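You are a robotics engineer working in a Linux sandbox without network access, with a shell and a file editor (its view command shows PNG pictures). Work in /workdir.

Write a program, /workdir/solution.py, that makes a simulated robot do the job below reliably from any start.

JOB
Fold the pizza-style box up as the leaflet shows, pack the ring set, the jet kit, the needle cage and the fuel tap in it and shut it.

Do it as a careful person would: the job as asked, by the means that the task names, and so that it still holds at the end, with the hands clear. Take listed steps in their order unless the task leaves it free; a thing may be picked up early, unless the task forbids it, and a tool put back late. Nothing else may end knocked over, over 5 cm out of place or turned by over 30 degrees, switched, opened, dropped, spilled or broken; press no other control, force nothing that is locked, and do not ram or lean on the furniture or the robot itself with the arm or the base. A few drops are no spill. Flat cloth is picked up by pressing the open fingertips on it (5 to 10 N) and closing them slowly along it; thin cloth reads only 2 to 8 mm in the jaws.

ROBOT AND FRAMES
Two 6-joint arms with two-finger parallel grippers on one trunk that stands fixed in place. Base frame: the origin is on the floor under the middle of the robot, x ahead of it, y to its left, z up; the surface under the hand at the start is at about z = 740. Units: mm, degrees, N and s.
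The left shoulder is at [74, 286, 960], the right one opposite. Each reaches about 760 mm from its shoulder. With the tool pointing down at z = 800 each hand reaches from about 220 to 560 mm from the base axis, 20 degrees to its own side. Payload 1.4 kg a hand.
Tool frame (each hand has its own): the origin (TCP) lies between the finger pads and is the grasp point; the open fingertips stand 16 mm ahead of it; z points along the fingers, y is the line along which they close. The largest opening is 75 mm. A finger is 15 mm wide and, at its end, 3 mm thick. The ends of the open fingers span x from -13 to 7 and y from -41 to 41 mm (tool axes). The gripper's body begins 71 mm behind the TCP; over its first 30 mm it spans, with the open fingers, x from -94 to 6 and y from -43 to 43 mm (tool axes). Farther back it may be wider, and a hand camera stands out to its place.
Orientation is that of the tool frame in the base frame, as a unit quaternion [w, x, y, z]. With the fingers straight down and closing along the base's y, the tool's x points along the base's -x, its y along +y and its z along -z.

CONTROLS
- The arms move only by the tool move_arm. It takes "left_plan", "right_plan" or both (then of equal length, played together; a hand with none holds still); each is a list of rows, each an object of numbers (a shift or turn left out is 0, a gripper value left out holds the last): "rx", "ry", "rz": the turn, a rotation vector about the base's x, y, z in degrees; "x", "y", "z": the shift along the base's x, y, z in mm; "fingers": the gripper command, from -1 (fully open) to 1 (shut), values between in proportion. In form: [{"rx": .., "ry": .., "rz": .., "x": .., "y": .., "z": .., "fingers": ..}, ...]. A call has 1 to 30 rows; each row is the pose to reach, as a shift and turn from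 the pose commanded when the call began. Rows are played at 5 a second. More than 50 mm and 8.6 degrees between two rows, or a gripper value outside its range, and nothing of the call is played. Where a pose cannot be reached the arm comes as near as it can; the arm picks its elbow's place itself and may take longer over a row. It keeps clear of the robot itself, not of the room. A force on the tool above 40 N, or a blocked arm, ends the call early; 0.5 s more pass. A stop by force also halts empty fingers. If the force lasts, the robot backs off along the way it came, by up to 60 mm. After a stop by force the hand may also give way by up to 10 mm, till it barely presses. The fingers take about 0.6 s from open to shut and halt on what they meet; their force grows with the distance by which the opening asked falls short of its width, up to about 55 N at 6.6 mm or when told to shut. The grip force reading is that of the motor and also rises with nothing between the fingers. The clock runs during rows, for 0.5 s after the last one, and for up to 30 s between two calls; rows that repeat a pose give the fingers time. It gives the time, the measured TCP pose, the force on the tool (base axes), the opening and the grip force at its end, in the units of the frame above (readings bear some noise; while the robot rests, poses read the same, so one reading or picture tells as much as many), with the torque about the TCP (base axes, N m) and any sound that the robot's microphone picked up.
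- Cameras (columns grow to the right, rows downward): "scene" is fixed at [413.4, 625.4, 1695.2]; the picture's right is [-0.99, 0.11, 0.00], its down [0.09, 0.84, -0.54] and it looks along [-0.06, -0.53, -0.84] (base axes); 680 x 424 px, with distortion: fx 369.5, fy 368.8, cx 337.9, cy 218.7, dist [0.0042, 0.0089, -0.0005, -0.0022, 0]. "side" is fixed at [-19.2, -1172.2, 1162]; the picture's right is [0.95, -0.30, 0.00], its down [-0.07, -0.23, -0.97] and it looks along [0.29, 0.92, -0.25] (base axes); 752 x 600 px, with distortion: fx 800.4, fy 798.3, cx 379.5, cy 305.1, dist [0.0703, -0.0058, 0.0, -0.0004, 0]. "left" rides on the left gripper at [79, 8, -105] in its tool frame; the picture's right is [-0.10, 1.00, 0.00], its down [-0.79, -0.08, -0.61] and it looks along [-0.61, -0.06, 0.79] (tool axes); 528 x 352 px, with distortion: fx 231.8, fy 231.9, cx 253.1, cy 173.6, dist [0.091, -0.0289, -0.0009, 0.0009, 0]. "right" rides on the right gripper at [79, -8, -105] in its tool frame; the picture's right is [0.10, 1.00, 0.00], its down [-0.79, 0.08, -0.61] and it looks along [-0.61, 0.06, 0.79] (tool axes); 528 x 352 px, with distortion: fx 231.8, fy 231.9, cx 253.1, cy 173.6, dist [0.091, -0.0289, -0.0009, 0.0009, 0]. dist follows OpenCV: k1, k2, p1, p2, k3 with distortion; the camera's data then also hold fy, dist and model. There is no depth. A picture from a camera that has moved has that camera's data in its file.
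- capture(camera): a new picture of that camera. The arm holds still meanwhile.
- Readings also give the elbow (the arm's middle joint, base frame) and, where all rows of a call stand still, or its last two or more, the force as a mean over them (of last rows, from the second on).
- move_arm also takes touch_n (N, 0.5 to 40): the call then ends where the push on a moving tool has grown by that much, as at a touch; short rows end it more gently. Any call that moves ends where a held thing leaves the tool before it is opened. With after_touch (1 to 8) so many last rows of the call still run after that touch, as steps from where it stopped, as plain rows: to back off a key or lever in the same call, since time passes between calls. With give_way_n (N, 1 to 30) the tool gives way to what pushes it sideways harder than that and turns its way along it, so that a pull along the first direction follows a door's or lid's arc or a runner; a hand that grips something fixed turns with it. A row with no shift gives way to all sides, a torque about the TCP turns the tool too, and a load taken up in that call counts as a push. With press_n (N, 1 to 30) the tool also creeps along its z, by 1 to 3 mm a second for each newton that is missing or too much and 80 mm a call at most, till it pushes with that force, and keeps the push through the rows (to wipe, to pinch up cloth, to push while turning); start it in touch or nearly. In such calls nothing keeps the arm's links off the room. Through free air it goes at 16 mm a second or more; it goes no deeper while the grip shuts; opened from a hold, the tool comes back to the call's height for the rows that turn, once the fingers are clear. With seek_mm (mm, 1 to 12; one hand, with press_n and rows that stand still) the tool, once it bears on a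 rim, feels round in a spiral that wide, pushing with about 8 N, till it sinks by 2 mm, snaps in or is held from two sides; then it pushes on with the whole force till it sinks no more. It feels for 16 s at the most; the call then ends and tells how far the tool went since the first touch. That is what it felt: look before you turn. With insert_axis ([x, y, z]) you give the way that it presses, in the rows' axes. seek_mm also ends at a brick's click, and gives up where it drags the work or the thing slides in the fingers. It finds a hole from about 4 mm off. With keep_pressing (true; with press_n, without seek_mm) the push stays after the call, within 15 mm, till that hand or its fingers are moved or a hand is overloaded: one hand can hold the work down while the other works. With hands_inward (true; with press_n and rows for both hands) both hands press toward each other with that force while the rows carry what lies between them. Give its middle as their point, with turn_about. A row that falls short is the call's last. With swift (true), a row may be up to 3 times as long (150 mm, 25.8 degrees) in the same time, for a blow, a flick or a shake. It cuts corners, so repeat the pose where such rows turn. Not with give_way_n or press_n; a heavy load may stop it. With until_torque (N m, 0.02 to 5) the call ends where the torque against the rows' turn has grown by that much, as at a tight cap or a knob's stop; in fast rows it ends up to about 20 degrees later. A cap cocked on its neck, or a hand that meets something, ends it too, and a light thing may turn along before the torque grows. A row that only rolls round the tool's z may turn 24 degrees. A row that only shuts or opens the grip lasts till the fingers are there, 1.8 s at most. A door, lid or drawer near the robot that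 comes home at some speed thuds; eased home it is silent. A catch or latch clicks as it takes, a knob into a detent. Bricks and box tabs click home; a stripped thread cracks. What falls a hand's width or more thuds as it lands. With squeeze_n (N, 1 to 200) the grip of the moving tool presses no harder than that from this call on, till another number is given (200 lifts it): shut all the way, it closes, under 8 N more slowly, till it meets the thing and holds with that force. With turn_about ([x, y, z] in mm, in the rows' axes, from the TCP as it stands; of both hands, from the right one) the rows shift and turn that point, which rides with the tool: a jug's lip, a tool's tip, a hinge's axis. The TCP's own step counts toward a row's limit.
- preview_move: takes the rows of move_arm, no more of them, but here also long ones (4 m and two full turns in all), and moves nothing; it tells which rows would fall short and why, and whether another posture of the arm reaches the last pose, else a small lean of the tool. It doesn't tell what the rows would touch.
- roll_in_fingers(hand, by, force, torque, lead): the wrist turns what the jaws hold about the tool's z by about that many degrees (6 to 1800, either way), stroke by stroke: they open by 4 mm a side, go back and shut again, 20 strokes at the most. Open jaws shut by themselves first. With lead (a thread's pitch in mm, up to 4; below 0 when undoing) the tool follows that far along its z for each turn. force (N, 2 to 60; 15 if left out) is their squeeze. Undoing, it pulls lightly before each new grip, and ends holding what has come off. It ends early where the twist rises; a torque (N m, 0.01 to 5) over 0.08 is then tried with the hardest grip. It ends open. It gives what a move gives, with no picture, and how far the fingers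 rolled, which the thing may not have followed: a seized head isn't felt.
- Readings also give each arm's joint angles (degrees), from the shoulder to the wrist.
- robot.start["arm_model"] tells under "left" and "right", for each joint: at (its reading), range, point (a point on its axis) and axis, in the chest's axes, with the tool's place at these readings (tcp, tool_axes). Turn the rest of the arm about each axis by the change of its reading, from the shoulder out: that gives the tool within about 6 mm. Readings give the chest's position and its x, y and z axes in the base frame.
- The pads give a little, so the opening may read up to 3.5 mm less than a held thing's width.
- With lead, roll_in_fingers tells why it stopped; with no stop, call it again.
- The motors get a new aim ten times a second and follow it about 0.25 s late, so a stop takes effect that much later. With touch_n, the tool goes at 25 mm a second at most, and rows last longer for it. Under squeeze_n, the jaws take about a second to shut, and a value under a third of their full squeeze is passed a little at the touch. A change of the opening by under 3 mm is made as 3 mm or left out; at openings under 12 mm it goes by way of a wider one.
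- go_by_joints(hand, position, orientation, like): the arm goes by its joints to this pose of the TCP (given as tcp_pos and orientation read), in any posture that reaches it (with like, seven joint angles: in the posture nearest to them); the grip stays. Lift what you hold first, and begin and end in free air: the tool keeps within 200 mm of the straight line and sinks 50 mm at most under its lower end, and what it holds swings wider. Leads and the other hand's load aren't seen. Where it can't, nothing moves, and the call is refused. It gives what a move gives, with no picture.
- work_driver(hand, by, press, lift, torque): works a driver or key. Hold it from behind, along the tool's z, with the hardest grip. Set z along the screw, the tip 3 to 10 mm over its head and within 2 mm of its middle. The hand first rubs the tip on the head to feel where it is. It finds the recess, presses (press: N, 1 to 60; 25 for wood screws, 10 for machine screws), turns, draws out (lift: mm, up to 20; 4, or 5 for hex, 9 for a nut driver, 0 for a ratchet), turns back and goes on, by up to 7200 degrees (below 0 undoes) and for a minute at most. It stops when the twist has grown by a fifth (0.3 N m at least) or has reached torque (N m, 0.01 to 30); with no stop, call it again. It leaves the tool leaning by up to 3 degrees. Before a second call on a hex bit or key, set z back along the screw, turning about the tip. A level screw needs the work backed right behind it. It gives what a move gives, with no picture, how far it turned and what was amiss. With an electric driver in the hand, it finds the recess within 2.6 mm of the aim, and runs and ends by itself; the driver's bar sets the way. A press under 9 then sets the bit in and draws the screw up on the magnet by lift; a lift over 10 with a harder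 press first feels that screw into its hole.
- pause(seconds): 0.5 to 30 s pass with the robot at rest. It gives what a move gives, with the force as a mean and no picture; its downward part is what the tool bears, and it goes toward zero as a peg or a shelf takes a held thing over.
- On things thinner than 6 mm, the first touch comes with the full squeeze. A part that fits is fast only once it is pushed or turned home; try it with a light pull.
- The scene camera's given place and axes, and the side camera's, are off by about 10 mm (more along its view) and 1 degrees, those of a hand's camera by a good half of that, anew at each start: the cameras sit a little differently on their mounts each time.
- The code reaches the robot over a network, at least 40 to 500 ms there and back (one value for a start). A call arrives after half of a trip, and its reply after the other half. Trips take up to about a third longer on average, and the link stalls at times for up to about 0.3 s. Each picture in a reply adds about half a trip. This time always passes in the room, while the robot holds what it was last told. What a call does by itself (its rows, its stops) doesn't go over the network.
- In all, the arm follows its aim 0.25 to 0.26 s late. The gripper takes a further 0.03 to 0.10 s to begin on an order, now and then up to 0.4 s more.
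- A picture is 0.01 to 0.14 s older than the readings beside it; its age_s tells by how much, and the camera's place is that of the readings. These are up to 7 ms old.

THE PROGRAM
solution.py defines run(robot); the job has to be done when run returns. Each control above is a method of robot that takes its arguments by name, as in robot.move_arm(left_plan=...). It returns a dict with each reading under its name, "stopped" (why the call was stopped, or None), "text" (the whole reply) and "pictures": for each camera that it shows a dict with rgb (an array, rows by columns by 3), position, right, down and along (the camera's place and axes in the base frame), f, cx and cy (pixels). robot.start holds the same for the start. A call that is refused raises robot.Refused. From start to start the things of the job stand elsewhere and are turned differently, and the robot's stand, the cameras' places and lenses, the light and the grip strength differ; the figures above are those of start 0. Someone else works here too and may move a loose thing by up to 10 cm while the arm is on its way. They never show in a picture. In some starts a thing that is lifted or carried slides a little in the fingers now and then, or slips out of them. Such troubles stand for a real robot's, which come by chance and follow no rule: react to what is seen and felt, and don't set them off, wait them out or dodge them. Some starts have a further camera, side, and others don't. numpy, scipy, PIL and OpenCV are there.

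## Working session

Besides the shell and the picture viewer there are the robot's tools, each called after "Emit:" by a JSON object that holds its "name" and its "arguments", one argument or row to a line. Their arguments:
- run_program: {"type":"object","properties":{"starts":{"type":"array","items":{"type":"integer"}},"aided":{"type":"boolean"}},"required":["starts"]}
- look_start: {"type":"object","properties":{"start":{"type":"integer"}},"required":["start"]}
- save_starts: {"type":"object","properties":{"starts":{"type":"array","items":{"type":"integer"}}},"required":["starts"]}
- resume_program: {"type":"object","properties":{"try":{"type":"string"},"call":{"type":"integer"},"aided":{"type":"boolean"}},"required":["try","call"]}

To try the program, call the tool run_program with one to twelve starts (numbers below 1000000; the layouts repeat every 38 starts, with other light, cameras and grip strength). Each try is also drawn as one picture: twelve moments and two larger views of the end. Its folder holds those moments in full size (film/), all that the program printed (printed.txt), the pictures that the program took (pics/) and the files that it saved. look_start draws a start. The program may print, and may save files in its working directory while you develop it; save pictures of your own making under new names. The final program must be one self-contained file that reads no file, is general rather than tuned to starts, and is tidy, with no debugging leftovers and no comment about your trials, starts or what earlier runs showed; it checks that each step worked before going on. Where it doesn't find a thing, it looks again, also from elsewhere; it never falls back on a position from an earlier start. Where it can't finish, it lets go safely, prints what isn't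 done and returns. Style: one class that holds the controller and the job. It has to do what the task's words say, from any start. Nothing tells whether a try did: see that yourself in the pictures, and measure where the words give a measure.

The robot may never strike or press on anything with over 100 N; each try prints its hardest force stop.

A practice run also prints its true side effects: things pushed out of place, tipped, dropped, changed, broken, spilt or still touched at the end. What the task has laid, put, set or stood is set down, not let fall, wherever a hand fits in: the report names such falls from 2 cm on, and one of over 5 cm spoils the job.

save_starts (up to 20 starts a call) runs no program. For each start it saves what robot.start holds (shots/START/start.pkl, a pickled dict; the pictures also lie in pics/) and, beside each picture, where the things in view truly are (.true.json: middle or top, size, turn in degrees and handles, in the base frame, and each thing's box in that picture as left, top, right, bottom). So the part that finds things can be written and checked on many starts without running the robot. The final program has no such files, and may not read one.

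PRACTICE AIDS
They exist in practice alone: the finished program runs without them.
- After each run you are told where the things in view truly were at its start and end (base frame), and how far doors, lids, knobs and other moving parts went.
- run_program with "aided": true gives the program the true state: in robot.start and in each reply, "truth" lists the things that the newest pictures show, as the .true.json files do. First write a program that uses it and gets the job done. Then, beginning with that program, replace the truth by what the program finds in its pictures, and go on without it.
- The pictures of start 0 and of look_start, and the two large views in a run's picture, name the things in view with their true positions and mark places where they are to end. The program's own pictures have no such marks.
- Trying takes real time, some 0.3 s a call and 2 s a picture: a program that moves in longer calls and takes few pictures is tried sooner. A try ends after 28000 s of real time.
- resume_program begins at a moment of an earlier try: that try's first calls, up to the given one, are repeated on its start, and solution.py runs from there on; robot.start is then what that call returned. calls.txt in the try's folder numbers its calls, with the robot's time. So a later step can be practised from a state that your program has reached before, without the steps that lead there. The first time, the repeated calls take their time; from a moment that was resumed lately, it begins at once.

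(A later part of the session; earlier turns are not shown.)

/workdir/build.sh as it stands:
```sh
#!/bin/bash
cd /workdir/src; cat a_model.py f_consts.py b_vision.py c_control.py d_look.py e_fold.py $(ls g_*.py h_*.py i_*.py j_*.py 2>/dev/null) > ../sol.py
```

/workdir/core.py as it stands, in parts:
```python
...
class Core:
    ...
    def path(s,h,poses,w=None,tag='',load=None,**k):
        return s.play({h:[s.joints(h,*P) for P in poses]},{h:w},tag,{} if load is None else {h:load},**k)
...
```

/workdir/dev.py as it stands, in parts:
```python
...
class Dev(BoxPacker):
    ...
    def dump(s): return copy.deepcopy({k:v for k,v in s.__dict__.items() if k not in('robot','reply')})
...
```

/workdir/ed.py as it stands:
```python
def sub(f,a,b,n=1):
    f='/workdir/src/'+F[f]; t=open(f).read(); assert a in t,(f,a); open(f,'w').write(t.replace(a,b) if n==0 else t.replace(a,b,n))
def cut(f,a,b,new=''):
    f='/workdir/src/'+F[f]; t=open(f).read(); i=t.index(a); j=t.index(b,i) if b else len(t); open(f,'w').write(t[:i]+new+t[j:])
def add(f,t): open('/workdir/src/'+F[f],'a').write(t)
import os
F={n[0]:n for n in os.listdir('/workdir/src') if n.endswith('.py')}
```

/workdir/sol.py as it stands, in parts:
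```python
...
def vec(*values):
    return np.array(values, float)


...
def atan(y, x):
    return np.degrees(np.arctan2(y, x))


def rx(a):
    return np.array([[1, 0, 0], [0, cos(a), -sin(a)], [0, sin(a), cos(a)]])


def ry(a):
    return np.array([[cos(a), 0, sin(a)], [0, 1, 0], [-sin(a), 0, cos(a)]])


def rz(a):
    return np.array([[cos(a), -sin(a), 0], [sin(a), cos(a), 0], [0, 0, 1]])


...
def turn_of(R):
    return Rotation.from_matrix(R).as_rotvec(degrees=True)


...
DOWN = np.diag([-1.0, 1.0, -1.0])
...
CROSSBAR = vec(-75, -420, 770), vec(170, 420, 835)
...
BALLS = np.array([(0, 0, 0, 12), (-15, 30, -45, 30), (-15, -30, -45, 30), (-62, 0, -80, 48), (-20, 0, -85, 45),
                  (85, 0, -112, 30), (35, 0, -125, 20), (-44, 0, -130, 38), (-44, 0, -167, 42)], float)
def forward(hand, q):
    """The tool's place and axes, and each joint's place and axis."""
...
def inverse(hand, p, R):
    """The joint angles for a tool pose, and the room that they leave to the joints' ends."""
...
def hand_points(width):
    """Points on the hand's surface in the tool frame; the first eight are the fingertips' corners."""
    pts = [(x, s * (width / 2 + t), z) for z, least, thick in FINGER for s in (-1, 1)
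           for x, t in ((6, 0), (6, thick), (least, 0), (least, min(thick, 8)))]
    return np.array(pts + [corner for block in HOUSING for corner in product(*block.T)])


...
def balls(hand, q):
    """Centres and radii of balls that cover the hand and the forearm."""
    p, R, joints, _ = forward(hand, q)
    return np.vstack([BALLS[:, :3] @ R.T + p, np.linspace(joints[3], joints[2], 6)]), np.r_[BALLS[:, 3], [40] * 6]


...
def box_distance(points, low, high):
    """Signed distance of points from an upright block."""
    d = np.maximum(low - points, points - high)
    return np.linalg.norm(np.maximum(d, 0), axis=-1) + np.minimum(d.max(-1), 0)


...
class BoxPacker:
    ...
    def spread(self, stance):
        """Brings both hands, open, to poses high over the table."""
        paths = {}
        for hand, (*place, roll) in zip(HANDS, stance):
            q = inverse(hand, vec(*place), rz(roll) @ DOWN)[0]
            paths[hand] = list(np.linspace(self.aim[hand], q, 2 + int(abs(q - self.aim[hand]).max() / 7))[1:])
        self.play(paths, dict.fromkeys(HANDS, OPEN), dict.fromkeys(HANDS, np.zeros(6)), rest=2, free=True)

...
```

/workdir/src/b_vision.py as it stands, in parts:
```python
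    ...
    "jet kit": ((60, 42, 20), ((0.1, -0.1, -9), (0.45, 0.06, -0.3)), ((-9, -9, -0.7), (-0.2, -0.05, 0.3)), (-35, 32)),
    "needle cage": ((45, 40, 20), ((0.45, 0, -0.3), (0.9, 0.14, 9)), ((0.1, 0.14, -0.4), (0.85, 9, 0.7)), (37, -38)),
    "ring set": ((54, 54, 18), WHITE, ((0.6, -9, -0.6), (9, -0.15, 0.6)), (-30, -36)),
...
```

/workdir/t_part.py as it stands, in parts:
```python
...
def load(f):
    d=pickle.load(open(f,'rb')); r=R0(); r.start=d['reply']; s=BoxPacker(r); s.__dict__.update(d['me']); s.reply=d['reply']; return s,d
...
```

```bash
cd /workdir; cat sim.py | head -70; grep -h "robot's body" runs/063_start*/log.txt | cut -c1-100 | head; sed -n 95,96p runs/063_start3/calls.txt | cut -c1-300; grep -h -o "stopped in row [0-9]* ([a-z ]*): [a-z ]*" runs/063_start*/log.txt | sed 's/row [0-9]*//' | sort | uniq -c; grep -h "passed its limit" runs/063_start*/log.txt | cut -c1-130
```

```text
"""kinematic stand-in for the robot: checks that the planning code runs"""
from dev import *
import glob
class Fake:
    class Refused(Exception): pass
    def __init__(s,n):
        s.start=pickle.load(open(f'/workdir/shots/{n}/start.pkl','rb')); s.start['truth']=[t for f in glob.glob(f'/workdir/shots/{n}/pics/*.true.json') for t in json.load(open(f))['things']]; s.t=0; s.lay=n
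class Dry(Dev):
    aid=False; held=3
    def play(s,paths,widths={},loads={},rest=1,**k):
        tag=caller(); s.reply=dict(s.reply); s.robot.r.t+=.8+.2*(rest+max(map(len,paths.values()))); s.reply['t']=s.robot.r.t; s.reply['text']='click'
        for h,P in paths.items():
            jump=abs(np.diff([s.aim[h],*P],axis=0)).max()
            p,R=forward(h,P[-1])[:2]; s.aim[h]=P[-1]; s.reply[h+'_tcp_pos']=p; s.reply[h+'_orientation']=np.roll(Rotation.from_matrix(R).as_quat(),1)
            if widths.get(h) is not None and tag!='set_down': s.reply[h+'_width']=min(75,np.ravel(widths[h])[-1])
            if h in loads: s.load[h]=np.atleast_2d(loads[h])[-1]
            m=min((np.minimum(q-LIMITS[:,0],LIMITS[:,1]-q)).min() for q in P); g=min(gap_between(balls(h,q),balls(OTHER[h],s.aim[OTHER[h]])) for q in P); O=s.obstacles(); clr=min(s.clearance(h,q,s.width(h),O) for q in P[:-2] or P)
            log(f'{s.robot.r.t:.0f}',tag,h,len(P),s.pose(h)[0].round(),P[-1].round(),'room',round(m),'gap',round(g),'clr',round(clr),'jump',round(jump),'!!'*bool(m<0 or g<15 or jump>30 or tag=='travel' and clr<0))
        return True
    def look(s,*a,**k): s.robot.r.t+=1; return np.ones(15)*50,np.ones(15)*50
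    def fold_flat(s,name,goal,*a):
        if name=='wall top': s.state[ANGLE[name]]=12
        try: super().fold_flat(name,goal,*a)
        except Unfinished as e:
            if 'reach' in str(e): raise
    def expect(s,n,a,sp): super().expect(n,a+5*(n in STRADDLE or 'ear' in n)*(sp>6),sp)
    def grip(s,h,w,*a):
        s.reply[h+'_width']=max(w,s.held if caller()=='move_part' else 3); return s.width(h)
    def plan_move(s,*a):
        p=super().plan_move(*a); s.held=p and p[2]; return p
    def sight(s,n): return True
    def survey(s):
        s.spread(STANCES[1]); s.load_tab()
    def load_tab(s):
        import os; f=f'/workdir/v/tab{s.robot.r.lay}.pkl'
        s.state[PLACE]=s.tbox(); T=s.robot.truth; s.parts={k:vec(*T[k]['centre'][:2],T[k]['yaw']) for k in PARTS}
        if os.path.exists(f): d=pickle.load(open(f,'rb')); s.table,s.leaflet=d['table'],d['leaflet']
        else: s.table=vec(260 if s.robot.r.lay==29 else 200,min(-400,min(p[1] for p in s.parts.values())-90))
    def snap(s,*a): pass
    def mark(s,n): log('MARK',n,s.state[PLACE],round(s.robot.r.t))
def one(n):
    import os; os.makedirs(f'/tmp/d{n}',exist_ok=True); os.chdir(f'/tmp/d{n}'); open('log.txt','w'); t=time.time(); s=Dry(Fake(n)); s.job()
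    L=open('log.txt').read().split('\n'); M=[l for l in L if l.startswith('MARK')]
    return f"{n} {time.time()-t:.0f}s {M[-1] if M else ''} {[l[-400:] for l in L if l.startswith('END')]} !!={[' '.join(l.split()[1:3])+' '+l[l.index('room'):-3] for l in L if l.endswith('!!')][:4]}"
if __name__=='__main__':
    import sys; from multiprocessing import Pool
    with Pool(2) as p:
        for r in p.imap(one,list(map(int,sys.argv[1:]))): print(r,flush=True)
23 47s move_part r:[-53 -311 54] e[1 0 0] a[0 0 0] F[1 -2 4] w75/0 D0 | ["right hand out of reach, a
24 48s move_part r:[-53 -311 53] e[1 0 0] a[0 0 0] F[1 -3 3] w75/0 D0 | ["right hand out of reach, a
32 66s move_part r:[-52 -311 58] e[1 0 0] a[0 0 0] F[1 0 3] w75/0 D0 | ["right hand out of reach, ap
33 67s move_part r:[-52 -310 57] e[1 0 0] a[0 0 0] F[2 -1 3] w75/0 D0 | ["right hand out of reach, a
41 84s move_part r:[-53 -311 60] e[1 0 0] a[0 0 0] F[1 -1 3] w75/0 D0 | ["right hand out of reach, a
42 85s move_part r:[-54 -311 60] e[1 0 0] a[0 0 0] F[2 -1 3] w75/0 D0 | ["right hand out of reach, a
87 202s fold_flat r:[47 -62 30] e[-1 1 0] a[0 0 0] F[-1 -3 7] w54/0 D0 | RS=109 ["right hand out of 
90 213s fold_flat r:[45 -59 30] e[-1 1 0] a[0 0 0] F[0 -2 8] w53/0 D0 | RS=113 ["right hand out of r
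95 225s fold_flat r:[35 -59 22] e[-1 1 0] a[0 0 0] F[3 0 21] w56/0 D0 | RS=111 ["right hand out of r
96 226s fold_flat r:[36 -58 23] e[0 1 0] a[0 0 0] F[3 1 23] w58/0 D0 | RS=109 ["right hand out of re
95 224.8 s move_arm
96 225.7 s move_arm
      4 stopped in  (left hand): the force on the tool passed its limit at 
      4 stopped in  (left hand): the held thing left the tool
     11 stopped in  (right hand): the arm was blocked
     11 stopped in  (right hand): the arm was blocked 
     12 stopped in  (right hand): the force on the tool passed its limit at 
     11 stopped in  (right hand): the held thing left the tool
81 176s fold_flat r:[-84 -2 34] e[0 1 0] a[0 0 0] F[-1 1 4] w42/2 D0 | 375 -50 10 LS=64 ['stopped in row 9 (right hand): the force
86 188s fold_flat r:[-63 -4 26] e[0 -1 0] a[0 0 0] F[1 1 4] w22/2 D0 | LS=121 ['stopped in row 1 (right hand): the force on the to
30 62s fold_flat l:[-97 32 32] e[0 -1 0] a[0 0 0] F[-1 -1 2] w51/0 D0 | 497 191 9 LS=17 ['stopped in row 9 (left hand): the force 
65 160s fold_flat r:[94 -4 37] e[0 -1 -1] a[0 0 0] F[-6 -3 4] w50/0 D0 | RS=13 ['stopped in row 11 (right hand): the force on the 
147 358s roll_over r:[-49 -69 67] e[0 1 0] a[0 0 0] F[-2 -2 7] w27/0 D0 | LFE=92 RFE=91 WT=16 IW=102 ['stopped in row 3 (right han
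107 248s fold_flat r:[86 -2 32] e[0 -1 -1] a[0 0 0] F[-4 -2 2] w60/0 D0 | 363 -57 8 RS=17 ['stopped in row 12 (right hand): the fo
63 143s fold_flat l:[-52 0 26] e[0 -1 -1] a[0 0 0] F[5 0 3] w42/2 D0 | LS=120 ['stopped in row 23 (left hand): the force on the to
65 126s fold_flat l:[-76 -5 26] e[0 1 0] a[0 0 0] F[3 2 0] w38/2 D0 | 441 297 -36 LS=90 ['stopped in row 11 (left hand): the force
101 213s fold_flat r:[76 -37 28] e[0 -1 -1] a[0 0 0] F[0 1 1] w46/0 D0 | 347 -68 3 RS=32 ['stopped in row 9 (right hand): the forc
110 243s fold_flat r:[43 1 29] e[-1 1 0] a[0 0 0] F[0 0 2] w26/1 D0 | RS=132 ['stopped in row 23 (right hand): the force on the to
113 254s fold_flat r:[41 34 30] e[-1 1 0] a[0 0 0] F[1 1 1] w27/1 D0 | RS=134 ['stopped in row 28 (right hand): the force on the t
50 93s fold_flat l:[90 -3 31] e[0 1 0] a[0 0 0] F[-2 1 2] w54/0 D0 | 300 201 -11 RS=12 ['stopped in row 11 (left hand): the force 
101 204s fold_flat r:[-55 -4 30] e[0 -1 0] a[0 0 0] F[-2 -2 3] w27/1 D0 | 375 -50 11 LS=114 ['stopped in row 26 (right hand): the 
104 214s fold_flat r:[-52 -4 31] e[0 -1 -1] a[0 0 0] F[0 1 3] w44/2 D0 | LS=117 ['stopped in row 23 (right hand): the force on the
87 186s fold_flat r:[98 -3 18] e[0 -1 -1] a[0 0 0] F[0 -1 3] w58/1 D0 | ['stopped in row 3 (right hand): the force on the tool pas
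235 494s seat_front r:[-79 -88 26] e[0 -1 0] a[0 0 0] F[-4 1 3] w15/0 D0 | 375 -22 37 LS=52 RS=92 ['stopped in row 2 (right hand):
```

```bash
cd /workdir; for s in 0 1 2 3 5 8 12 30; do grep -B1 -A1 "passed its limit" runs/063_start$s/log.txt | cut -c1-128 | sed "s/^/$s: /"; done | grep -v -E "choose|look|^[0-9]*: --" | head -50; grep -h "was blocked" runs/063_start*/log.txt | cut -c1-140 | head -12;  grep -h "left the tool" runs/063_start*/log.txt | cut -c1-120
```

```text
0: 80 173s fold_flat r:[-100 0 18] e[-1 -1 -2] a[-1 0 0] F[-4 1 18] w67/11 D41 |
0: 81 176s fold_flat r:[-84 -2 34] e[0 1 0] a[0 0 0] F[-1 1 4] w42/2 D0 | 375 -50 10 LS=64 ['stopped in row 9 (right hand): the for
0: 82 180s fold_flat r:[-93 3 56] e[3 2 -3] a[0 -1 0] F[5 4 -1] w75/0 D6 | LS=39
0: 85 188s fold_flat r:[-58 -1 23] e[3 -2 -2] a[0 -1 2] F[-3 1 25] w19/6 D81 | LS=136
0: 86 188s fold_flat r:[-63 -4 26] e[0 -1 0] a[0 0 0] F[1 1 4] w22/2 D0 | LS=121 ['stopped in row 1 (right hand): the force on the 
1: 29 59s fold_flat l:[-112 33 14] e[-6 2 -3] a[0 1 0] F[-6 0 19] w60/8 D58 | 495 190 9
1: 30 62s fold_flat l:[-97 32 32] e[0 -1 0] a[0 0 0] F[-1 -1 2] w51/0 D0 | 497 191 9 LS=17 ['stopped in row 9 (left hand): the forc
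1: 31 65s fold_flat l:[-101 31 42] e[1 1 -4] a[0 0 0] F[7 -1 -2] w75/0 D6 |
1: 64 157s fold_flat r:[108 -5 15] e[4 -4 -3] a[-1 -1 0] F[7 1 18] w64/0 D83 |
1: 65 160s fold_flat r:[94 -4 37] e[0 -1 -1] a[0 0 0] F[-6 -3 4] w50/0 D0 | RS=13 ['stopped in row 11 (right hand): the force on th
1: 66 164s fold_flat r:[96 0 40] e[-4 1 -11] a[0 3 0] F[-11 -2 2] w75/0 D6 | 386 -76 5
1: 146 357s roll_over r:[-51 -69 68] e[0 16 27] a[5 1 1] F[-8 -4 27] w28/4 D44 | LS=81 LFE=98 RFE=93 FW=91 IW=90
1: 147 358s roll_over r:[-49 -69 67] e[0 1 0] a[0 0 0] F[-2 -2 7] w27/0 D0 | LFE=92 RFE=91 WT=16 IW=102 ['stopped in row 3 (right h
1: 148 361s roll_over r:[-49 -89 66] e[2 0 0] a[0 0 0] F[0 0 7] w32/2 D7 | LFE=88 RFE=88 FW=81 WT=11 IW=90
2: 63 143s fold_flat l:[-52 0 26] e[0 -1 -1] a[0 0 0] F[5 0 3] w42/2 D0 | LS=120 ['stopped in row 23 (left hand): the force on the 
2: 64 146s fold_flat l:[-74 2 69] e[-2 1 -5] a[0 0 0] F[7 0 -1] w75/0 D6 | 460 95 -20 LS=72
5: 49 90s fold_flat l:[102 -3 13] e[-5 -2 -5] a[0 1 0] F[6 1 18] w60/10 D70 |
5: 50 93s fold_flat l:[90 -3 31] e[0 1 0] a[0 0 0] F[-2 1 2] w54/0 D0 | 300 201 -11 RS=12 ['stopped in row 11 (left hand): the forc
5: 51 96s fold_flat l:[96 -3 44] e[-4 -2 -7] a[-1 2 0] F[-7 1 1] w75/0 D3 | 297 201 -12
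5: 101 204s fold_flat r:[-55 -4 30] e[0 -1 0] a[0 0 0] F[-2 -2 3] w27/1 D0 | 375 -50 11 LS=114 ['stopped in row 26 (right hand): th
5: 102 207s fold_flat r:[-66 3 68] e[6 2 -6] a[0 -1 0] F[5 4 -1] w75/0 D6 | 401 -44 12 LS=68
5: 104 214s fold_flat r:[-52 -4 31] e[0 -1 -1] a[0 0 0] F[0 1 3] w44/2 D0 | LS=117 ['stopped in row 23 (right hand): the force on t
5: 105 216s fold_flat r:[-70 3 71] e[2 2 -3] a[0 -1 0] F[7 4 -2] w75/0 D7 | 427 -36 13 LS=68
8: 86 185s fold_flat r:[98 -3 16] e[-3 -2 -4] a[0 0 0] F[5 2 19] w65/1 D69 | 372 -58 10 RS=0
8: 87 186s fold_flat r:[98 -3 18] e[0 -1 -1] a[0 0 0] F[0 -1 3] w58/1 D0 | ['stopped in row 3 (right hand): the force on the tool p
8: 88 188s fold_flat r:[96 -1 59] e[0 -1 1] a[0 0 0] F[9 2 -2] w75/0 D9 | 376 -59 11 RS=9
8: 234 493s seat_front r:[-75 -87 26] e[-17 0 -9] a[-1 5 -1] F[-4 0 28] w11/1 D75 | 374 -24 36
8: 235 494s seat_front r:[-79 -88 26] e[0 -1 0] a[0 0 0] F[-4 1 3] w15/0 D0 | 375 -22 37 LS=52 RS=92 ['stopped in row 2 (right hand
8: 236 497s seat_front r:[-113 -84 15] e[-55 3 -20] a[1 15 0] F[8 -1 20] w11/0 D62 | 356 -39 33 LS=25 RS=76 LFE=87 FW=4 ['the right
12: 106 244s fold_flat r:[98 -2 12] e[-5 -1 -6] a[0 1 1] F[10 3 17] w67/13 D100 | 368 -55 9
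12: 107 248s fold_flat r:[86 -2 32] e[0 -1 -1] a[0 0 0] F[-4 -2 2] w60/0 D0 | 363 -57 8 RS=17 ['stopped in row 12 (right hand): the 
12: 108 251s fold_flat r:[96 -1 41] e[-4 0 -10] a[0 2 1] F[-9 -2 1] w75/0 D5 | 361 -57 8
30: 64 123s fold_flat l:[-96 -1 16] e[0 -1 -4] a[0 0 0] F[-3 -1 18] w65/4 D40 | LS=36
30: 65 126s fold_flat l:[-76 -5 26] e[0 1 0] a[0 0 0] F[3 2 0] w38/2 D0 | 441 297 -36 LS=90 ['stopped in row 11 (left hand): the for
30: 66 129s fold_flat l:[-70 3 66] e[5 2 -7] a[0 -3 0] F[4 3 -2] w75/0 D6 | LS=49
30: 100 210s fold_flat r:[96 -33 16] e[-5 -3 -4] a[0 1 0] F[5 0 19] w67/12 D59 | 362 -69 5 RS=14
30: 101 213s fold_flat r:[76 -37 28] e[0 -1 -1] a[0 0 0] F[0 1 1] w46/0 D0 | 347 -68 3 RS=32 ['stopped in row 9 (right hand): the fo
30: 102 216s fold_flat r:[91 -34 52] e[-5 -3 -6] a[0 1 1] F[-9 -2 1] w75/0 D5 | 339 -71 1 RS=29
30: 110 243s fold_flat r:[43 1 29] e[-1 1 0] a[0 0 0] F[0 0 2] w26/1 D0 | RS=132 ['stopped in row 23 (right hand): the force on the 
30: 111 247s fold_flat r:[66 -4 69] e[-6 -4 -5] a[0 2 1] F[-8 -5 1] w75/0 D5 | 308 -70 -3 RS=71
30: 113 254s fold_flat r:[41 34 30] e[-1 1 0] a[0 0 0] F[1 1 1] w27/1 D0 | RS=134 ['stopped in row 28 (right hand): the force on the
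30: 114 258s fold_flat r:[68 25 70] e[-4 -5 -5] a[0 2 1] F[-7 -6 1] w75/0 D5 | 305 -70 -3 RS=74
69 172s fold_flat r:[80 -1 37] e[0 -1 -1] a[0 0 0] F[1 -1 4] w45/3 D0 | 373 -77 4 RS=52 ['stopped in row 9 (right hand): the arm was blocked
73 185s fold_flat r:[59 -31 24] e[1 -1 1] a[0 0 0] F[2 -1 3] w14/0 D0 | RS=126 ['stopped in row 15 (right hand): the arm was blocked; the co
111 259s fold_flat r:[70 -7 24] e[0 -1 -1] a[0 0 0] F[3 1 11] w48/5 D0 | 351 -59 7 RS=64 ['stopped in row 9 (right hand): the arm was blocke
117 275s fold_flat r:[59 -60 23] e[1 -1 1] a[0 0 0] F[0 -1 3] w11/1 D0 | 334 -61 5 RS=129 ['stopped in row 14 (right hand): the arm was bloc
255 594s seat_front r:[-57 -92 42] e[0 -1 0] a[0 0 0] F[-2 -2 7] w3/54 D0 | 366 -27 20 LFE=87 ['stopped in row 6 (right hand): the arm was b
256 597s seat_front r:[-64 -93 33] e[0 -1 0] a[0 0 0] F[0 0 7] w11/0 D0 | 374 -28 17 LFE=84 RFE=86 FW=3 ['stopped in row 9 (right hand): the
83 192s fold_flat r:[81 -1 31] e[0 -1 -1] a[0 0 0] F[-2 -2 2] w44/0 D0 | 391 -81 5 RS=20 ['stopped in row 11 (right hand): the arm was block
87 204s fold_flat r:[72 -36 30] e[0 -1 -1] a[0 0 0] F[-1 -2 7] w41/10 D0 | 366 -88 2 RS=63 ['stopped in row 9 (right hand): the arm was bloc
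91 218s fold_flat r:[59 -62 22] e[1 -1 1] a[0 0 0] F[-1 -3 6] w2/27 D0 | 354 -90 1 RS=131 ['stopped in row 14 (right hand): the arm was bloc
94 231s fold_flat r:[43 -56 28] e[-1 1 0] a[0 0 0] F[0 -1 2] w26/2 D0 | RS=131 ['stopped in row 28 (right hand): the arm was blocked (hand o
70 153s fold_flat r:[67 -4 27] e[0 -1 -1] a[0 0 0] F[-2 -3 3] w26/0 D0 | 360 -53 12 RS=4 ['stopped in row 12 (right hand): the arm was block
76 167s fold_flat r:[77 -2 29] e[1 -1 1] a[0 0 0] F[0 -2 5] w35/0 D0 | 348 -58 10 RS=20 ['stopped in row 12 (right hand): the arm was blocke
51 98s fold_flat l:[78 -1 25] e[0 1 -1] a[0 0 0] F[0 1 1] w22/0 D0 | 380 155 14 RS=20 ['stopped in row 11 (left hand): t
62 131s fold_flat l:[45 -4 27] e[0 -1 0] a[0 0 0] F[0 1 2] w26/1 D0 | RS=133 ['stopped in row 27 (left hand): the held t
77 166s fold_flat r:[-73 -29 26] e[0 1 0] a[0 0 0] F[2 1 -1] w16/0 D0 | 364 -52 9 LS=23 ['stopped in row 12 (right hand)
120 287s fold_flat r:[40 -62 25] e[-1 1 0] a[0 0 0] F[1 0 1] w25/1 D0 | 327 -61 4 RS=135 RFE=-3 RBE=-3 ['stopped in row 
175 419s seat_front r:[-66 -85 35] e[0 1 0] a[0 0 0] F[0 1 4] w4/0 D0 | LS=69 LFE=88 RFE=85 FW=-0 WT=4 IW=129 ['stopped 
254 592s seat_front r:[-57 -88 41] e[0 1 0] a[0 0 0] F[1 0 6] w5/0 D0 | LFE=86 RFE=68 FW=-0 ['stopped in row 7 (right ha
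189 428s seat_front r:[-59 -82 45] e[0 1 0] a[0 0 0] F[-1 0 1] w15/8 D0 | t1 LS=87 WT=41 IW=123 ['stopped in row 6 (righ
44 87s fold_flat l:[-86 0 30] e[-1 -1 0] a[0 0 0] F[-1 0 1] w32/0 D0 | 388 60 18 LS=21 ['stopped in row 11 (left hand): 
55 121s fold_flat l:[-48 66 28] e[1 1 0] a[0 0 0] F[0 0 2] w27/1 D0 | LS=132 ['stopped in row 28 (left hand): the held t
168 369s seat_front r:[-77 -88 37] e[-1 1 0] a[0 0 0] F[0 1 4] w4/2 D0 | LS=70 LFE=88 ['stopped in row 8 (right hand): t
246 519s seat_front r:[-82 -86 32] e[0 1 0] a[0 0 0] F[9 0 1] w4/1 D0 | LS=56 RS=80 LFE=90 FW=8 ['stopped in row 7 (righ
248 526s seat_front r:[-112 -84 19] e[0 -1 0] a[0 0 0] F[7 1 -2] w5/1 D0 | 369 -39 22 LS=58 LFE=93 FW=8 ['stopped in row
154 341s seat_front r:[-79 -86 32] e[-1 1 0] a[0 0 0] F[-1 0 3] w4/2 D0 | LS=70 LFE=88 FW=-0 WT=5 IW=134 ['stopped in ro
192 412s seat_front r:[-71 -78 38] e[0 1 0] a[0 0 0] F[1 0 5] w4/1 D0 | 372 -29 19 LS=45 LFE=85 RFE=80 WT=4 IW=134 ['sto
233 490s seat_front r:[-74 -89 35] e[0 -1 0] a[0 0 0] F[2 0 5] w8/2 D0 | LFE=83 FW=-0 ['stopped in row 5 (right hand): t
```

```bash
cd /workdir; python3 - <<'E'
import pickle
d=pickle.load(open('runs/063_start3/look097.pkl','rb')); print(d['reply']['text']); print(d['reply'].keys())
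E
grep -h "out of reach" runs/063_start*/log.txt | cut -c1-60,125-290 | head -20; grep -n "resume\|adrift" src_old1/c_control.py | head
```

```text
t: 225.7
left_tcp_pos: [303.0, 405.1, 933.1]
left_orientation: [0.135, 0.008, 0.991, 0.012]
left_force: [1.2, 0.3, 0.6]
left_torque: [0.01, 0.02, 0.0]
left_width: 30.2
left_finger_force: 0.2
left_joint angles: [-22.6, -5.6, 0.0, 119.9, 50.9, 85.4, -22.9]
left_elbow: [55.0, 298.1, 1223.2]
right_tcp_pos: [332.3, -122.9, 772.7]
right_orientation: [0.133, 0.621, 0.715, 0.291]
right_force: [2.9, 0.9, 22.9]
right_torque: [-0.09, 0.54, -0.07]
right_width: 57.7
right_finger_force: 0.0
right_joint angles: [26.1, 22.2, 0.0, 161.1, -40.5, 91.0, 107.7]
right_elbow: [167.0, -247.1, 1204.0]
right hand out of reach, approached as far as the arm can: row 1 (row 1: the arm would meet the robot's body; short by 24.0 mm and 6.0 degrees)
right joints allow a turn about the tool's z of: [10.0, 0.0]
chest position: [-0.1, 0.2, 960.1]
chest axes: [[1.0, 0.0, 0.0002], [0.0, 1.0, -0.0001], [-0.0002, 0.0001, 1.0]]
stops so far: 6
dict_keys(['stopped', 'text', 't', 'left_tcp_pos', 'left_orientation', 'left_force', 'left_torque', 'left_width', 'left_finger_force', 'left_joint angles', 'left_elbow', 'right_tcp_pos', 'right_orientation', 'right_force', 'right_torque', 'right_width', 'right_finger_force', 'right_joint angles', 'right_elbow', 'right hand out of reach, approached as far as the arm can', "right joints allow a turn about the tool's z of", 'chest position', 'chest axes', 'stops so far'])
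39 87s fold_flat l:[-96 21 86] e[0 1 0] a[0 0 0] F[-1 1 -3] as far as the arm can: row 4 (row 4: joint 4 at its end (1 is at the shoulder); short by 5.0 mm']
23 47s move_part r:[-53 -311 54] e[1 0 0] a[0 0 0] F[1 -2 4]arm can: row 2 (row 2: the arm would meet the robot's body; short by 5.0 mm and "]
24 48s move_part r:[-53 -311 53] e[1 0 0] a[0 0 0] F[1 -3 3]arm can: row 1 (row 1: the arm would meet the robot's body; short by 21.0 mm and"]
32 66s move_part r:[-52 -311 58] e[1 0 0] a[0 0 0] F[1 0 3] rm can: row 2 (row 2: the arm would meet the robot's body; short by 10.0 mm and"]
33 67s move_part r:[-52 -310 57] e[1 0 0] a[0 0 0] F[2 -1 3]arm can: row 1 (row 1: the arm would meet the robot's body; short by 28.0 mm and"]
41 84s move_part r:[-53 -311 60] e[1 0 0] a[0 0 0] F[1 -1 3]arm can: row 2 (row 2: the arm would meet the robot's body; short by 12.0 mm and"]
42 85s move_part r:[-54 -311 60] e[1 0 0] a[0 0 0] F[2 -1 3]arm can: row 1 (row 1: the arm would meet the robot's body; short by 32.0 mm and"]
87 202s fold_flat r:[47 -62 30] e[-1 1 0] a[0 0 0] F[-1 -3 7 as the arm can: row 21 (row 21: the arm would meet the robot's body; short by 3.0 mm an", 'stopped in row 22 (right hand): the arm was blocked (hand on something out
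90 213s fold_flat r:[45 -59 30] e[-1 1 0] a[0 0 0] F[0 -2 8]as the arm can: row 22 (row 22: the arm would meet the robot's body; short by 7.0 mm an", 'stopped in row 23 (right hand): the arm was blocked (hand on something outs
95 225s fold_flat r:[35 -59 22] e[-1 1 0] a[0 0 0] F[3 0 21]as the arm can: row 17 (row 17: the arm would meet the robot's body; short by 3.0 mm an"]
96 226s fold_flat r:[36 -58 23] e[0 1 0] a[0 0 0] F[3 1 23] s the arm can: row 1 (row 1: the arm would meet the robot's body; short by 24.0 mm and"]
27 48s move_part r:[163 -478 24] e[1 0 0] a[0 0 0] F[2 0 3] rm can: row 5 (row 5: the arm would meet the robot's body; short by 4.0 mm and "]
249 527s seat_front r:[-112 -84 20] e[0 -1 0] a[0 0 0] F[9 -far as the arm can: row 1 (row 1: joint 4 at its end (1 is at the shoulder); short by 27.0 ']
250 528s seat_front r:[-112 -84 20] e[0 -1 0] a[0 0 0] F[10 h, approached as far as the arm can: row 1 (row 1: joint 4 at its end (1 is at the shoulder); short by 30.0 ']
251 529s roll_over r:[-112 -83 20] e[0 1 0] a[0 0 0] F[10 -1far as the arm can: row 1 (row 1: joint 4 at its end (1 is at the shoulder); short by 20.0 ']
62 125s fold_flat l:[54 -4 19] e[0 1 0] a[0 0 0] F[3 0 21] wthe arm can: row 8 (row 8: the arm would meet the robot's body; short by 5.0 mm and 1"]
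63 126s fold_flat l:[55 -5 21] e[0 -1 0] a[0 0 0] F[3 -1 18]s the arm can: row 1 (row 1: the arm would meet the robot's body; short by 15.0 mm and "]
26:        self.adrift = dict.fromkeys(HANDS, 0.0)             # the variance that a stop has left in the commanded joints
122:                    self.resume(h)
127:            if free and whole and rest and self.adrift[h] > 0.01:
128:                gain = self.adrift[h] / (self.adrift[h] + 0.05 + 0.1 * (moved.max() > 12))
131:                self.adrift[h] *= 1 - gain
143:            self.resume(*HANDS)
146:    def resume(self, *hands):
149:            self.sent[h], self.aim[h], self.adrift[h], self.load[h] = self.reading(h), self.joints(h), 4.0, np.zeros(6)
```

```bash
cd /workdir; cat t_prev2.py | head -50; sed -n 20,34p runs/063_start12/log.txt | cut -c1-150; ls runs/063_start12/*.pkl | head -12 | xargs -n1 basename | tr '\n' ' '; grep -l "163 -478 24" runs/063_start*/log.txt
```

```text
exec(open('t_prev.py').read().split("g=[gap")[0])
def geo(h,p,R):
    q=ik(h,p,R)[0]; _,_,pts,ax=chain(h,q); return p,R,pts,ax
G=[(geo('left',*l),geo('right',*r)) for l,r in A]
from scipy.spatial.distance import cdist
def seg(a,b): return np.linspace(a,b,12)
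F={}
for nm,f in dict(tcp=lambda g:g[0][None],axis=lambda g:seg(g[0]+g[1]@V(-44,0,-80),g[2][4]),link=lambda g:seg(g[2][4],g[2][3]),fore=lambda g:seg(g[2][3],g[2][2]),cam=lambda g:(g[0]+g[1]@V(85,0,-112))[None],fing=lambda g:seg(g[0],g[0]+g[1]@V(-44,0,-80))).items():
    F[nm]=f
for a in F:
    for b in F:
        d=np.array([cdist(F[a](l),F[b](r)).min() for l,r in G]); print(a,b,np.sort(d)[:8].round(),end=' | ')
    print()
for (l,r),(k) in zip(A,range(99)):
    g=gap(l,r,S0)
    if g[0]>25: print(round(g[0]),l[0],ik('left',*l)[0],r[0],ik('right',*r)[0])
sight ring set [254.2 -178.8 17. ] 0.4
19 40s travel r:[-9 -371 151] e[1 1 0] a[0 0 0] F[1 -1 -4] w75/0 D8 |
sight ring set [253.7 -173.9 17. ] 0.91
choose ring set 15 16.6 90 10 54 [102. -465. 19.]
21 45s travel r:[-44 -312 72] e[1 0 -2] a[0 0 0] F[1 -1 3] w75/0 D6 |
sight ring set [249.2 -171.3 17. ] 0.76
23 47s move_part r:[-53 -311 54] e[1 0 0] a[0 0 0] F[1 -2 4] w75/0 D0 | ["right hand out of reach, approached as far as the arm can: row 2 (row 2: the
24 48s move_part r:[-53 -311 53] e[1 0 0] a[0 0 0] F[1 -3 3] w75/0 D0 | ["right hand out of reach, approached as far as the arm can: row 1 (row 1: the
27 56s move_part r:[-50 -313 103] e[-3 4 -4] a[1 0 0] F[-1 1 -4] w75/0 D10 |
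28 59s travel r:[-35 -309 152] e[-1 -2 2] a[0 1 0] F[-1 2 -4] w75/0 D9 |
sight ring set [253.1 -173.3 18.5] 0.87
choose ring set 15 16.3 90 10 54 [102. -465. 19.]
30 64s travel r:[-47 -313 72] e[-1 -2 -1] a[0 0 0] F[2 0 3] w75/0 D6 |
sight ring set [249.2 -170.3 17. ] 0.76
32 66s move_part r:[-52 -311 58] e[1 0 0] a[0 0 0] F[1 0 3] w75/0 D0 | ["right hand out of reach, approached as far as the arm can: row 2 (row 2: the 
clear_way.pkl fold_sides.pkl look002.pkl look003.pkl look005.pkl look006.pkl look008.pkl look018.pkl look020.pkl look022.pkl look029.pkl look031.pkl runs/063_start30/log.txt
```

```bash
cd /workdir; python3 - <<'E'
from ed import *
sub('b','"needle cage": ((45, 40, 20), ((0.45, 0, -0.3), (0.9, 0.14, 9))','"needle cage": ((45, 40, 20), ((0.45, 0, -0.9), (0.95, 0.16, 9))')
E
./build.sh; cp solution.py /tmp/solution_job.py; cat > solution.py <<'E'
import sys; sys.path.insert(0,'/workdir')
from dev import *
def run(robot):
    s=Dev(robot); s.spread(((250,450,1000,0),(400,-200,900,0))); g=np.random.default_rng(1); out=[]; h='right'; p0,R0=s.sent[h]
    while len(out)<450:
        y=g.uniform(-450,120); z=g.uniform(690,860); a=atan(y+300,300); R=rz(a)@ry(-g.uniform(-45,25))@rx(g.uniform(-35,35)*(g.random()<.5))@rz(g.uniform(-110,110))@DOWN
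        A=vec(400,y,z); 
        if inverse(h,A,R)[1]<3: continue
        xs=[x for x in range(400,150,-10)]; n=0
        while n<len(xs) and inverse(h,vec(xs[n],y,z),R)[1]>1: n+=1
        xs=xs[:n]; q=inverse(h,vec(xs[-1],y,z),R)[0]; c,r=balls(h,q)
        if (box_distance(c,*CROSSBAR)-r).min()>30: continue
        rot=turn_of(R@R0.T); rows=[dict(zip(('x','y','z','rx','ry','rz'),np.r_[vec(x,y,z)-p0,rot].tolist())) for x in xs]
        try: t=robot.preview_move(right_plan=rows)['text']
        except robot.Refused as e: t='REF '+str(e)
        out.append((xs,y,z,R,t))
    pickle.dump(out,open('prev.pkl','wb'))
E
```

```text
(no output)
```

Emit:
{"name": "run_program", "arguments": {
  "starts": [12],
  "aided": true
}}

```text
start 12: the program ran to its end; ended at 157 s after 451 calls; force stops 0; side effects: none; picture: runs/064_start12/film.png
truly, at the start (base frame, mm): pizza-style box middle [408.0, 90.0, 741.0], turned -20.0 degrees; ring set middle [275.0, -259.0, 749.0], turned -60.0 degrees; pizza-style box inside top [409.0, 91.0, 743.0], turned -20.0 degrees; jet kit middle [475.0, -277.0, 750.0], turned 69.0 degrees; needle cage middle [561.0, -107.0, 750.0], turned -135.0 degrees; fuel tap middle [369.0, -255.0, 750.0], turned -61.0 degrees; pizza-style box left front ear middle [264.0, 18.0, 741.0], turned to -0.0 degrees (shut 90.0, open 0.0); pizza-style box left side middle [304.0, 128.0, 741.0], turned to 0.0 degrees (shut 90.0, open 0.0); pizza-style box inner wall middle [349.0, -71.0, 741.0], turned to 0.0 degrees (shut 90.0, open 0.0); pizza-style box front wall middle [368.0, -20.0, 741.0], turned to -0.0 degrees (shut 90.0, open 0.0); pizza-style box wall top middle [359.0, -46.0, 741.0], turned to -0.0 degrees (shut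 90.0, open 0.0); pizza-style box right front ear middle [472.0, -59.0, 741.0], turned to -0.0 degrees (shut 90.0, open 0.0); pizza-style box left back ear middle [344.0, 236.0, 741.0], turned to 0.0 degrees (shut 90.0, open 0.0); pizza-style box back wall middle [448.0, 199.0, 741.0], turned to -0.0 degrees (shut 90.0, open 0.0); pizza-style box right side middle [513.0, 51.0, 741.0], turned to 0.0 degrees (shut 90.0, open 0.0); pizza-style box right back ear middle [552.0, 160.0, 741.0], turned to 0.0 degrees (shut 90.0, open 0.0)
truly, at the end (base frame, mm): pizza-style box middle [408.0, 90.0, 741.0], turned -20.0 degrees; ring set middle [275.0, -259.0, 749.0], turned -60.0 degrees; pizza-style box inside top [409.0, 91.0, 743.0], turned -20.0 degrees; jet kit middle [475.0, -277.0, 750.0], turned 69.0 degrees; needle cage middle [561.0, -107.0, 750.0], turned -135.0 degrees; fuel tap middle [369.0, -255.0, 750.0], turned -61.0 degrees; pizza-style box inner wall middle [349.0, -71.0, 741.0], turned to 0.0 degrees (shut 90.0, open 0.0); pizza-style box right front ear middle [472.0, -59.0, 741.0], turned to -0.0 degrees (shut 90.0, open 0.0); pizza-style box wall top middle [359.0, -46.0, 741.0], turned to -0.0 degrees (shut 90.0, open 0.0); pizza-style box front wall middle [368.0, -20.0, 741.0], turned to -0.0 degrees (shut 90.0, open 0.0); pizza-style box left front ear middle [264.0, 18.0, 741.0], turned to -0.0 degrees (shut 90.0, open 0.0); pizza-style box right side middle [513.0, 51.0, 741.0], turned to 0.0 degrees (shut 90.0, open 0.0); pizza-style box left lid wing middle [393.0, 341.0, 741.0], turned to 0.0 degrees (shut 90.0, open 0.0); pizza-style box left back ear middle [344.0, 236.0, 741.0], turned to 0.0 degrees (shut 90.0, open 0.0); pizza-style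 box left side middle [304.0, 128.0, 741.0], turned to 0.0 degrees (shut 90.0, open 0.0); pizza-style box lid middle [487.0, 303.0, 741.0], turned to 0.0 degrees (shut 90.0, open 0.0)
truly, parts that move: pizza-style box left front ear turns from 90 (shut) to 0 (open) degrees: -0 at the start, -0 to -0 on the way, -0 at the end; pizza-style box left side turns from 90 (shut) to 0 (open) degrees: 0 at the start, 0 to 0 on the way, 0 at the end; pizza-style box inner wall turns from 90 (shut) to 0 (open) degrees: 0 at the start, 0 to 0 on the way, 0 at the end; pizza-style box front wall turns from 90 (shut) to 0 (open) degrees: -0 at the start, -0 to -0 on the way, -0 at the end; pizza-style box wall top turns from 90 (shut) to 0 (open) degrees: -0 at the start, -0 to -0 on the way, -0 at the end; pizza-style box right front ear turns from 90 (shut) to 0 (open) degrees: -0 at the start, -0 to -0 on the way, -0 at the end; pizza-style box left back ear turns from 90 (shut) to 0 (open) degrees: 0 at the start, 0 to 0 on the way, 0 at the end; pizza-style box back wall turns from 90 (shut) to 0 (open) degrees: -0 at the start, -0 to -0 on the way, -0 at the end
```

```bash
cd /workdir; cp /tmp/solution_job.py solution.py; cat > t_body.py <<'E'
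from dev import *
import re
O=pickle.load(open('runs/064_start12/prev.pkl','rb'))
print(O[0][4][:600]); print(O[1][4][:400])
D=[]
for xs,y,z,R,t in O:
    m=re.search(r"row (\d+)[^;\n]*robot's body; short by ([\d.]+)",t)
    if m: k=int(m[1]); x=xs[k-1]+min(float(m[2]),10); D.append((x,y,z,R,k))
    elif 'REF' in t: print(t[:100]); break
    else: D.append((xs[-1],y,z,R,0))
G=[]
for x,y,z,R,k in D:
    c,r=balls('right',inverse('right',vec(x,y,z),R)[0]); g=box_distance(c,*CROSSBAR)-r; G.append((g.min(),g.argmin(),k,x,y,z))
G=np.array(G); hit=G[:,2]>1
print(hit.sum(),(G[:,2]==1).sum(),(G[:,2]==0).sum())
for b in np.unique(G[:,1]): 
    m=hit&(G[:,1]==b); n=(G[:,2]==0)&(G[:,1]==b)
    if m.any(): print(b,m.sum(),np.percentile(G[m,0],[0,25,50,75,90,100]).round(),'free min',G[n,0].min(initial=99).round())
pickle.dump(D,open('v/body.pkl','wb'))
E
python3 t_body.py
```

```text
right hand would fall short: row 23, 24, 25 (row 23: the arm would meet the robot's body; short by 5.0 mm and 0.0 degrees; no clear posture reaches the last pose from here)
right hand would fall short: row 19, 20, 21, 22, 23 (row 19: the arm would meet the robot's body; short by 9.0 mm and 0.0 degrees; no clear posture reaches the last pose from here)
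436 0 14
0.0 54 [-13.   2.  14.  24.  29.  70.] free min -5.0
1.0 119 [-18.  -3.   3.  11.  18.  36.] free min -9.0
2.0 86 [-11.  -3.   3.   9.  17.  58.] free min -5.0
3.0 47 [-27. -10.  11.  17.  22.  27.] free min 8.0
4.0 6 [-16. -15. -14.  -9.  -4.  -1.] free min 14.0
5.0 115 [-31. -21. -17. -10.  -3.  26.] free min 21.0
6.0 2 [-25. -25. -24. -24. -24. -24.] free min -13.0
7.0 2 [-8. -8. -7. -7. -7. -7.] free min -3.0
8.0 5 [-16. -11. -10.  -8.  -6.  -4.] free min -8.0
```

```bash
cd /workdir; cat > t_body2.py <<'E'
from dev import *
from scipy.optimize import least_squares
D=[d for d in pickle.load(open('v/body.pkl','rb')) if d[4]>1]
P=np.array([d[:3] for d in D]); R=np.array([d[3] for d in D]); J=np.array([forward('right',inverse('right',p,r)[0])[2] for p,r in zip(P,R)])
G=np.array([(box_distance(c,*CROSSBAR)-r).min() for c,r in (balls('right',inverse('right',p,r)[0]) for p,r in zip(P,R))])
for i,n in ((1,'y'),(2,'z')):
    e=np.percentile(P[:,i],np.linspace(0,100,9)); print(n,[(round(a),np.percentile(G[(P[:,i]>=a)&(P[:,i]<=b)],[10,50,90]).round().tolist()) for a,b in zip(e,e[1:])])
def gaps(x):
    B=x[4:].reshape(-1,4); C=np.einsum('nij,kj->nki',R,B[:,:3])+P[:,None]
    return box_distance(C,vec(-75,-x[3],x[1]),vec(x[0],x[3],x[2]))-B[:,3]
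best=None; g=np.random.default_rng(0)
for it in range(14):
    B=np.array([(0,30,0,20),(0,-30,0,20),(-15,35,-50,30),(-15,-35,-50,30),(-62,0,-80,55),(85,0,-112,15),(-44,0,-150,35)],float)+g.normal(0,8,(7,4))*(it>0)
    x0=np.r_[170,770,835,420,B.ravel()]
    r=least_squares(lambda x:np.r_[gaps(x).min(1),(x-x0)*np.r_[3,.05,.05,.01,[.02]*B.size]],x0,loss='soft_l1',f_scale=2,max_nfev=80)
    if best is None or r.cost<best.cost: best=r
x=best.x; e=gaps(x); print(best.cost,x[:4]); print(np.c_[x[4:].reshape(-1,4),np.bincount(e.argmin(1),minlength=7)]); m=e.min(1); print(np.percentile(m,[0,1,5,25,50,75,95,99,100]))
print(np.c_[P,m][np.argsort(-m)[:8]])
E
OMP_NUM_THREADS=1 python3 t_body2.py
```

```text
y [(-447, [-16.0, -3.0, 11.0]), (-390, [-20.0, -3.0, 20.0]), (-340, [-17.0, 1.0, 21.0]), (-285, [-21.0, -0.0, 23.0]), (-220, [-17.0, 1.0, 18.0]), (-152, [-22.0, 0.0, 22.0]), (-93, [-21.0, -7.0, 20.0]), (6, [-21.0, 1.0, 23.0])]
z [(691, [-28.0, -17.0, -9.0]), (707, [-24.0, -16.0, -3.0]), (729, [-19.0, -8.0, 1.0]), (749, [-13.0, -3.0, 9.0]), (770, [-9.0, -0.0, 12.0]), (789, [-2.0, 6.0, 17.0]), (813, [1.0, 13.0, 23.0]), (834, [7.0, 22.0, 30.0])]
1499.3553053455357 [151.1 799.6 852.4 419.8]
[[  -3.7   36.3   -6.    26.4   53. ]
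 [  -3.1  -30.4   -3.6   31.1   48. ]
 [  -1.1   53.1  -56.9   24.4   77. ]
 [ -20.9  -32.9  -56.2   50.2   73. ]
 [ -80.3   47.7  -61.2   30.7   60. ]
 [  85.9   -8.3 -122.3   28.6  110. ]
 [ -45.8   -0.4 -169.3   42.7   15. ]]
[-9.2 -8.1 -4.2 -1.5  0.   1.4  4.7 19.9 63.1]
[[ 249.  -334.9  855.6   63.1]
 [ 237.  -335.3  858.    40.8]
 [ 217.  -280.4  830.3   35.5]
 [ 228.  -221.5  828.2   33.3]
 [ 230.  -392.   700.9   20.3]
 [ 250.  -326.6  760.5   19. ]
 [ 239.  -350.6  772.5   16.8]
 [ 220.  -292.3  801.    16.2]]
```

```bash
cd /workdir; cat > t_body3.py <<'E'
from dev import *
from scipy.optimize import least_squares
D=[d for d in pickle.load(open('v/body.pkl','rb')) if d[4]>1]
P=np.array([d[:3] for d in D]); R=np.array([d[3] for d in D])
H=np.einsum('nij,kj->nki',R,hand_points(75))+P[:,None]; Bc=np.einsum('nij,kj->nki',R,BALLS[:,:3])+P[:,None]
for nm,f in dict(pts=lambda x:box_distance(H,vec(-75,-420,x[1]),vec(x[0],420,x[2])).min(1)-x[3],
   both=lambda x:np.minimum(box_distance(H[:,:48],vec(-75,-420,x[1]),vec(x[0],420,x[2])).min(1)-x[3],(box_distance(Bc,vec(-75,-420,x[1]),vec(x[0],420,x[2]))-BALLS[:,3]).min(1)-x[4])).items():
    r=least_squares(f,[170,790,850,10,0],loss='soft_l1',f_scale=2); m=f(r.x); print(nm,r.x,np.percentile(m,[0,1,5,25,50,75,95,99,100]))
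    for i in np.argsort(-m)[:7]: print(P[i],m[i].round(),inverse('right',P[i],R[i])[0],forward('right',inverse('right',P[i],R[i])[0])[2][2:5].round().tolist())
E
OMP_NUM_THREADS=1 python3 t_body3.py
```

```text
pts [176.3 808.9 853.1  -6.7   0. ] [-15.3 -14.7 -11.   -4.4  -0.2   5.   16.2  27.2  63.6]
[ 249.  -334.9  855.6] 64.0 [-11.4 -12.  143.7  36.8  89.1   0.3] [[26.0, -293.0, 1218.0], [244.0, -337.0, 1100.0], [259.0, -340.0, 1028.0]]
[ 210.  -412.8  698.9] 46.0 [-41.3  44.7 126.2  37.6 100.2  91.4] [[215.0, -436.0, 1148.0], [288.0, -500.0, 915.0], [262.0, -477.0, 850.0]]
[ 237.  -335.3  858. ] 39.0 [-16.5 -12.  143.3  40.7  88.6  16.4] [[26.0, -290.0, 1218.0], [241.0, -354.0, 1102.0], [251.0, -357.0, 1029.0]]
[ 217.  -280.4  830.3] 37.0 [  4.5   0.7 141.7  42.   89.9   9.3] [[83.0, -298.0, 1224.0], [280.0, -283.0, 1066.0], [274.0, -283.0, 993.0]]
[ 228.  -221.5  828.2] 29.0 [ 25.7  -9.5 149.2  28.8  92.2   5.7] [[39.0, -310.0, 1220.0], [223.0, -222.0, 1072.0], [236.0, -215.0, 1000.0]]
[ 270.  -397.7  725.7] 24.0 [-42.9  27.1 166.2 -35.7  80.   76.2] [[163.0, -396.0, 1195.0], [164.0, -397.0, 943.0], [185.0, -416.0, 874.0]]
[ 190.  -423.8  719.7] 23.0 [ -29.    40.   130.6   41.    90.9 -106.2] [[226.0, -392.0, 1162.0], [313.0, -440.0, 930.0], [279.0, -421.0, 867.0]]
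both [156.8 788.8 853.    9.   -7. ] [-12.3 -10.3  -6.6  -1.9  -0.3   3.4  14.4  21.9  66.4]
[ 249.  -334.9  855.6] 66.0 [-11.4 -12.  143.7  36.8  89.1   0.3] [[26.0, -293.0, 1218.0], [244.0, -337.0, 1100.0], [259.0, -340.0, 1028.0]]
[ 237.  -335.3  858. ] 42.0 [-16.5 -12.  143.3  40.7  88.6  16.4] [[26.0, -290.0, 1218.0], [241.0, -354.0, 1102.0], [251.0, -357.0, 1029.0]]
[ 217.  -280.4  830.3] 41.0 [  4.5   0.7 141.7  42.   89.9   9.3] [[83.0, -298.0, 1224.0], [280.0, -283.0, 1066.0], [274.0, -283.0, 993.0]]
[ 228.  -221.5  828.2] 31.0 [ 25.7  -9.5 149.2  28.8  92.2   5.7] [[39.0, -310.0, 1220.0], [223.0, -222.0, 1072.0], [236.0, -215.0, 1000.0]]
[ 210.  -412.8  698.9] 22.0 [-41.3  44.7 126.2  37.6 100.2  91.4] [[215.0, -436.0, 1148.0], [288.0, -500.0, 915.0], [262.0, -477.0, 850.0]]
[ 240.  -438.2  768.2] 22.0 [-59.9  23.4 139.3  25.5  74.   71.7] [[123.0, -408.0, 1202.0], [188.0, -521.0, 986.0], [183.0, -512.0, 913.0]]
[ 250.  -357.2  815.4] 21.0 [-43.3   8.7 143.9  34.4  71.8  60.7] [[104.0, -341.0, 1221.0], [224.0, -455.0, 1031.0], [218.0, -449.0, 958.0]]
```

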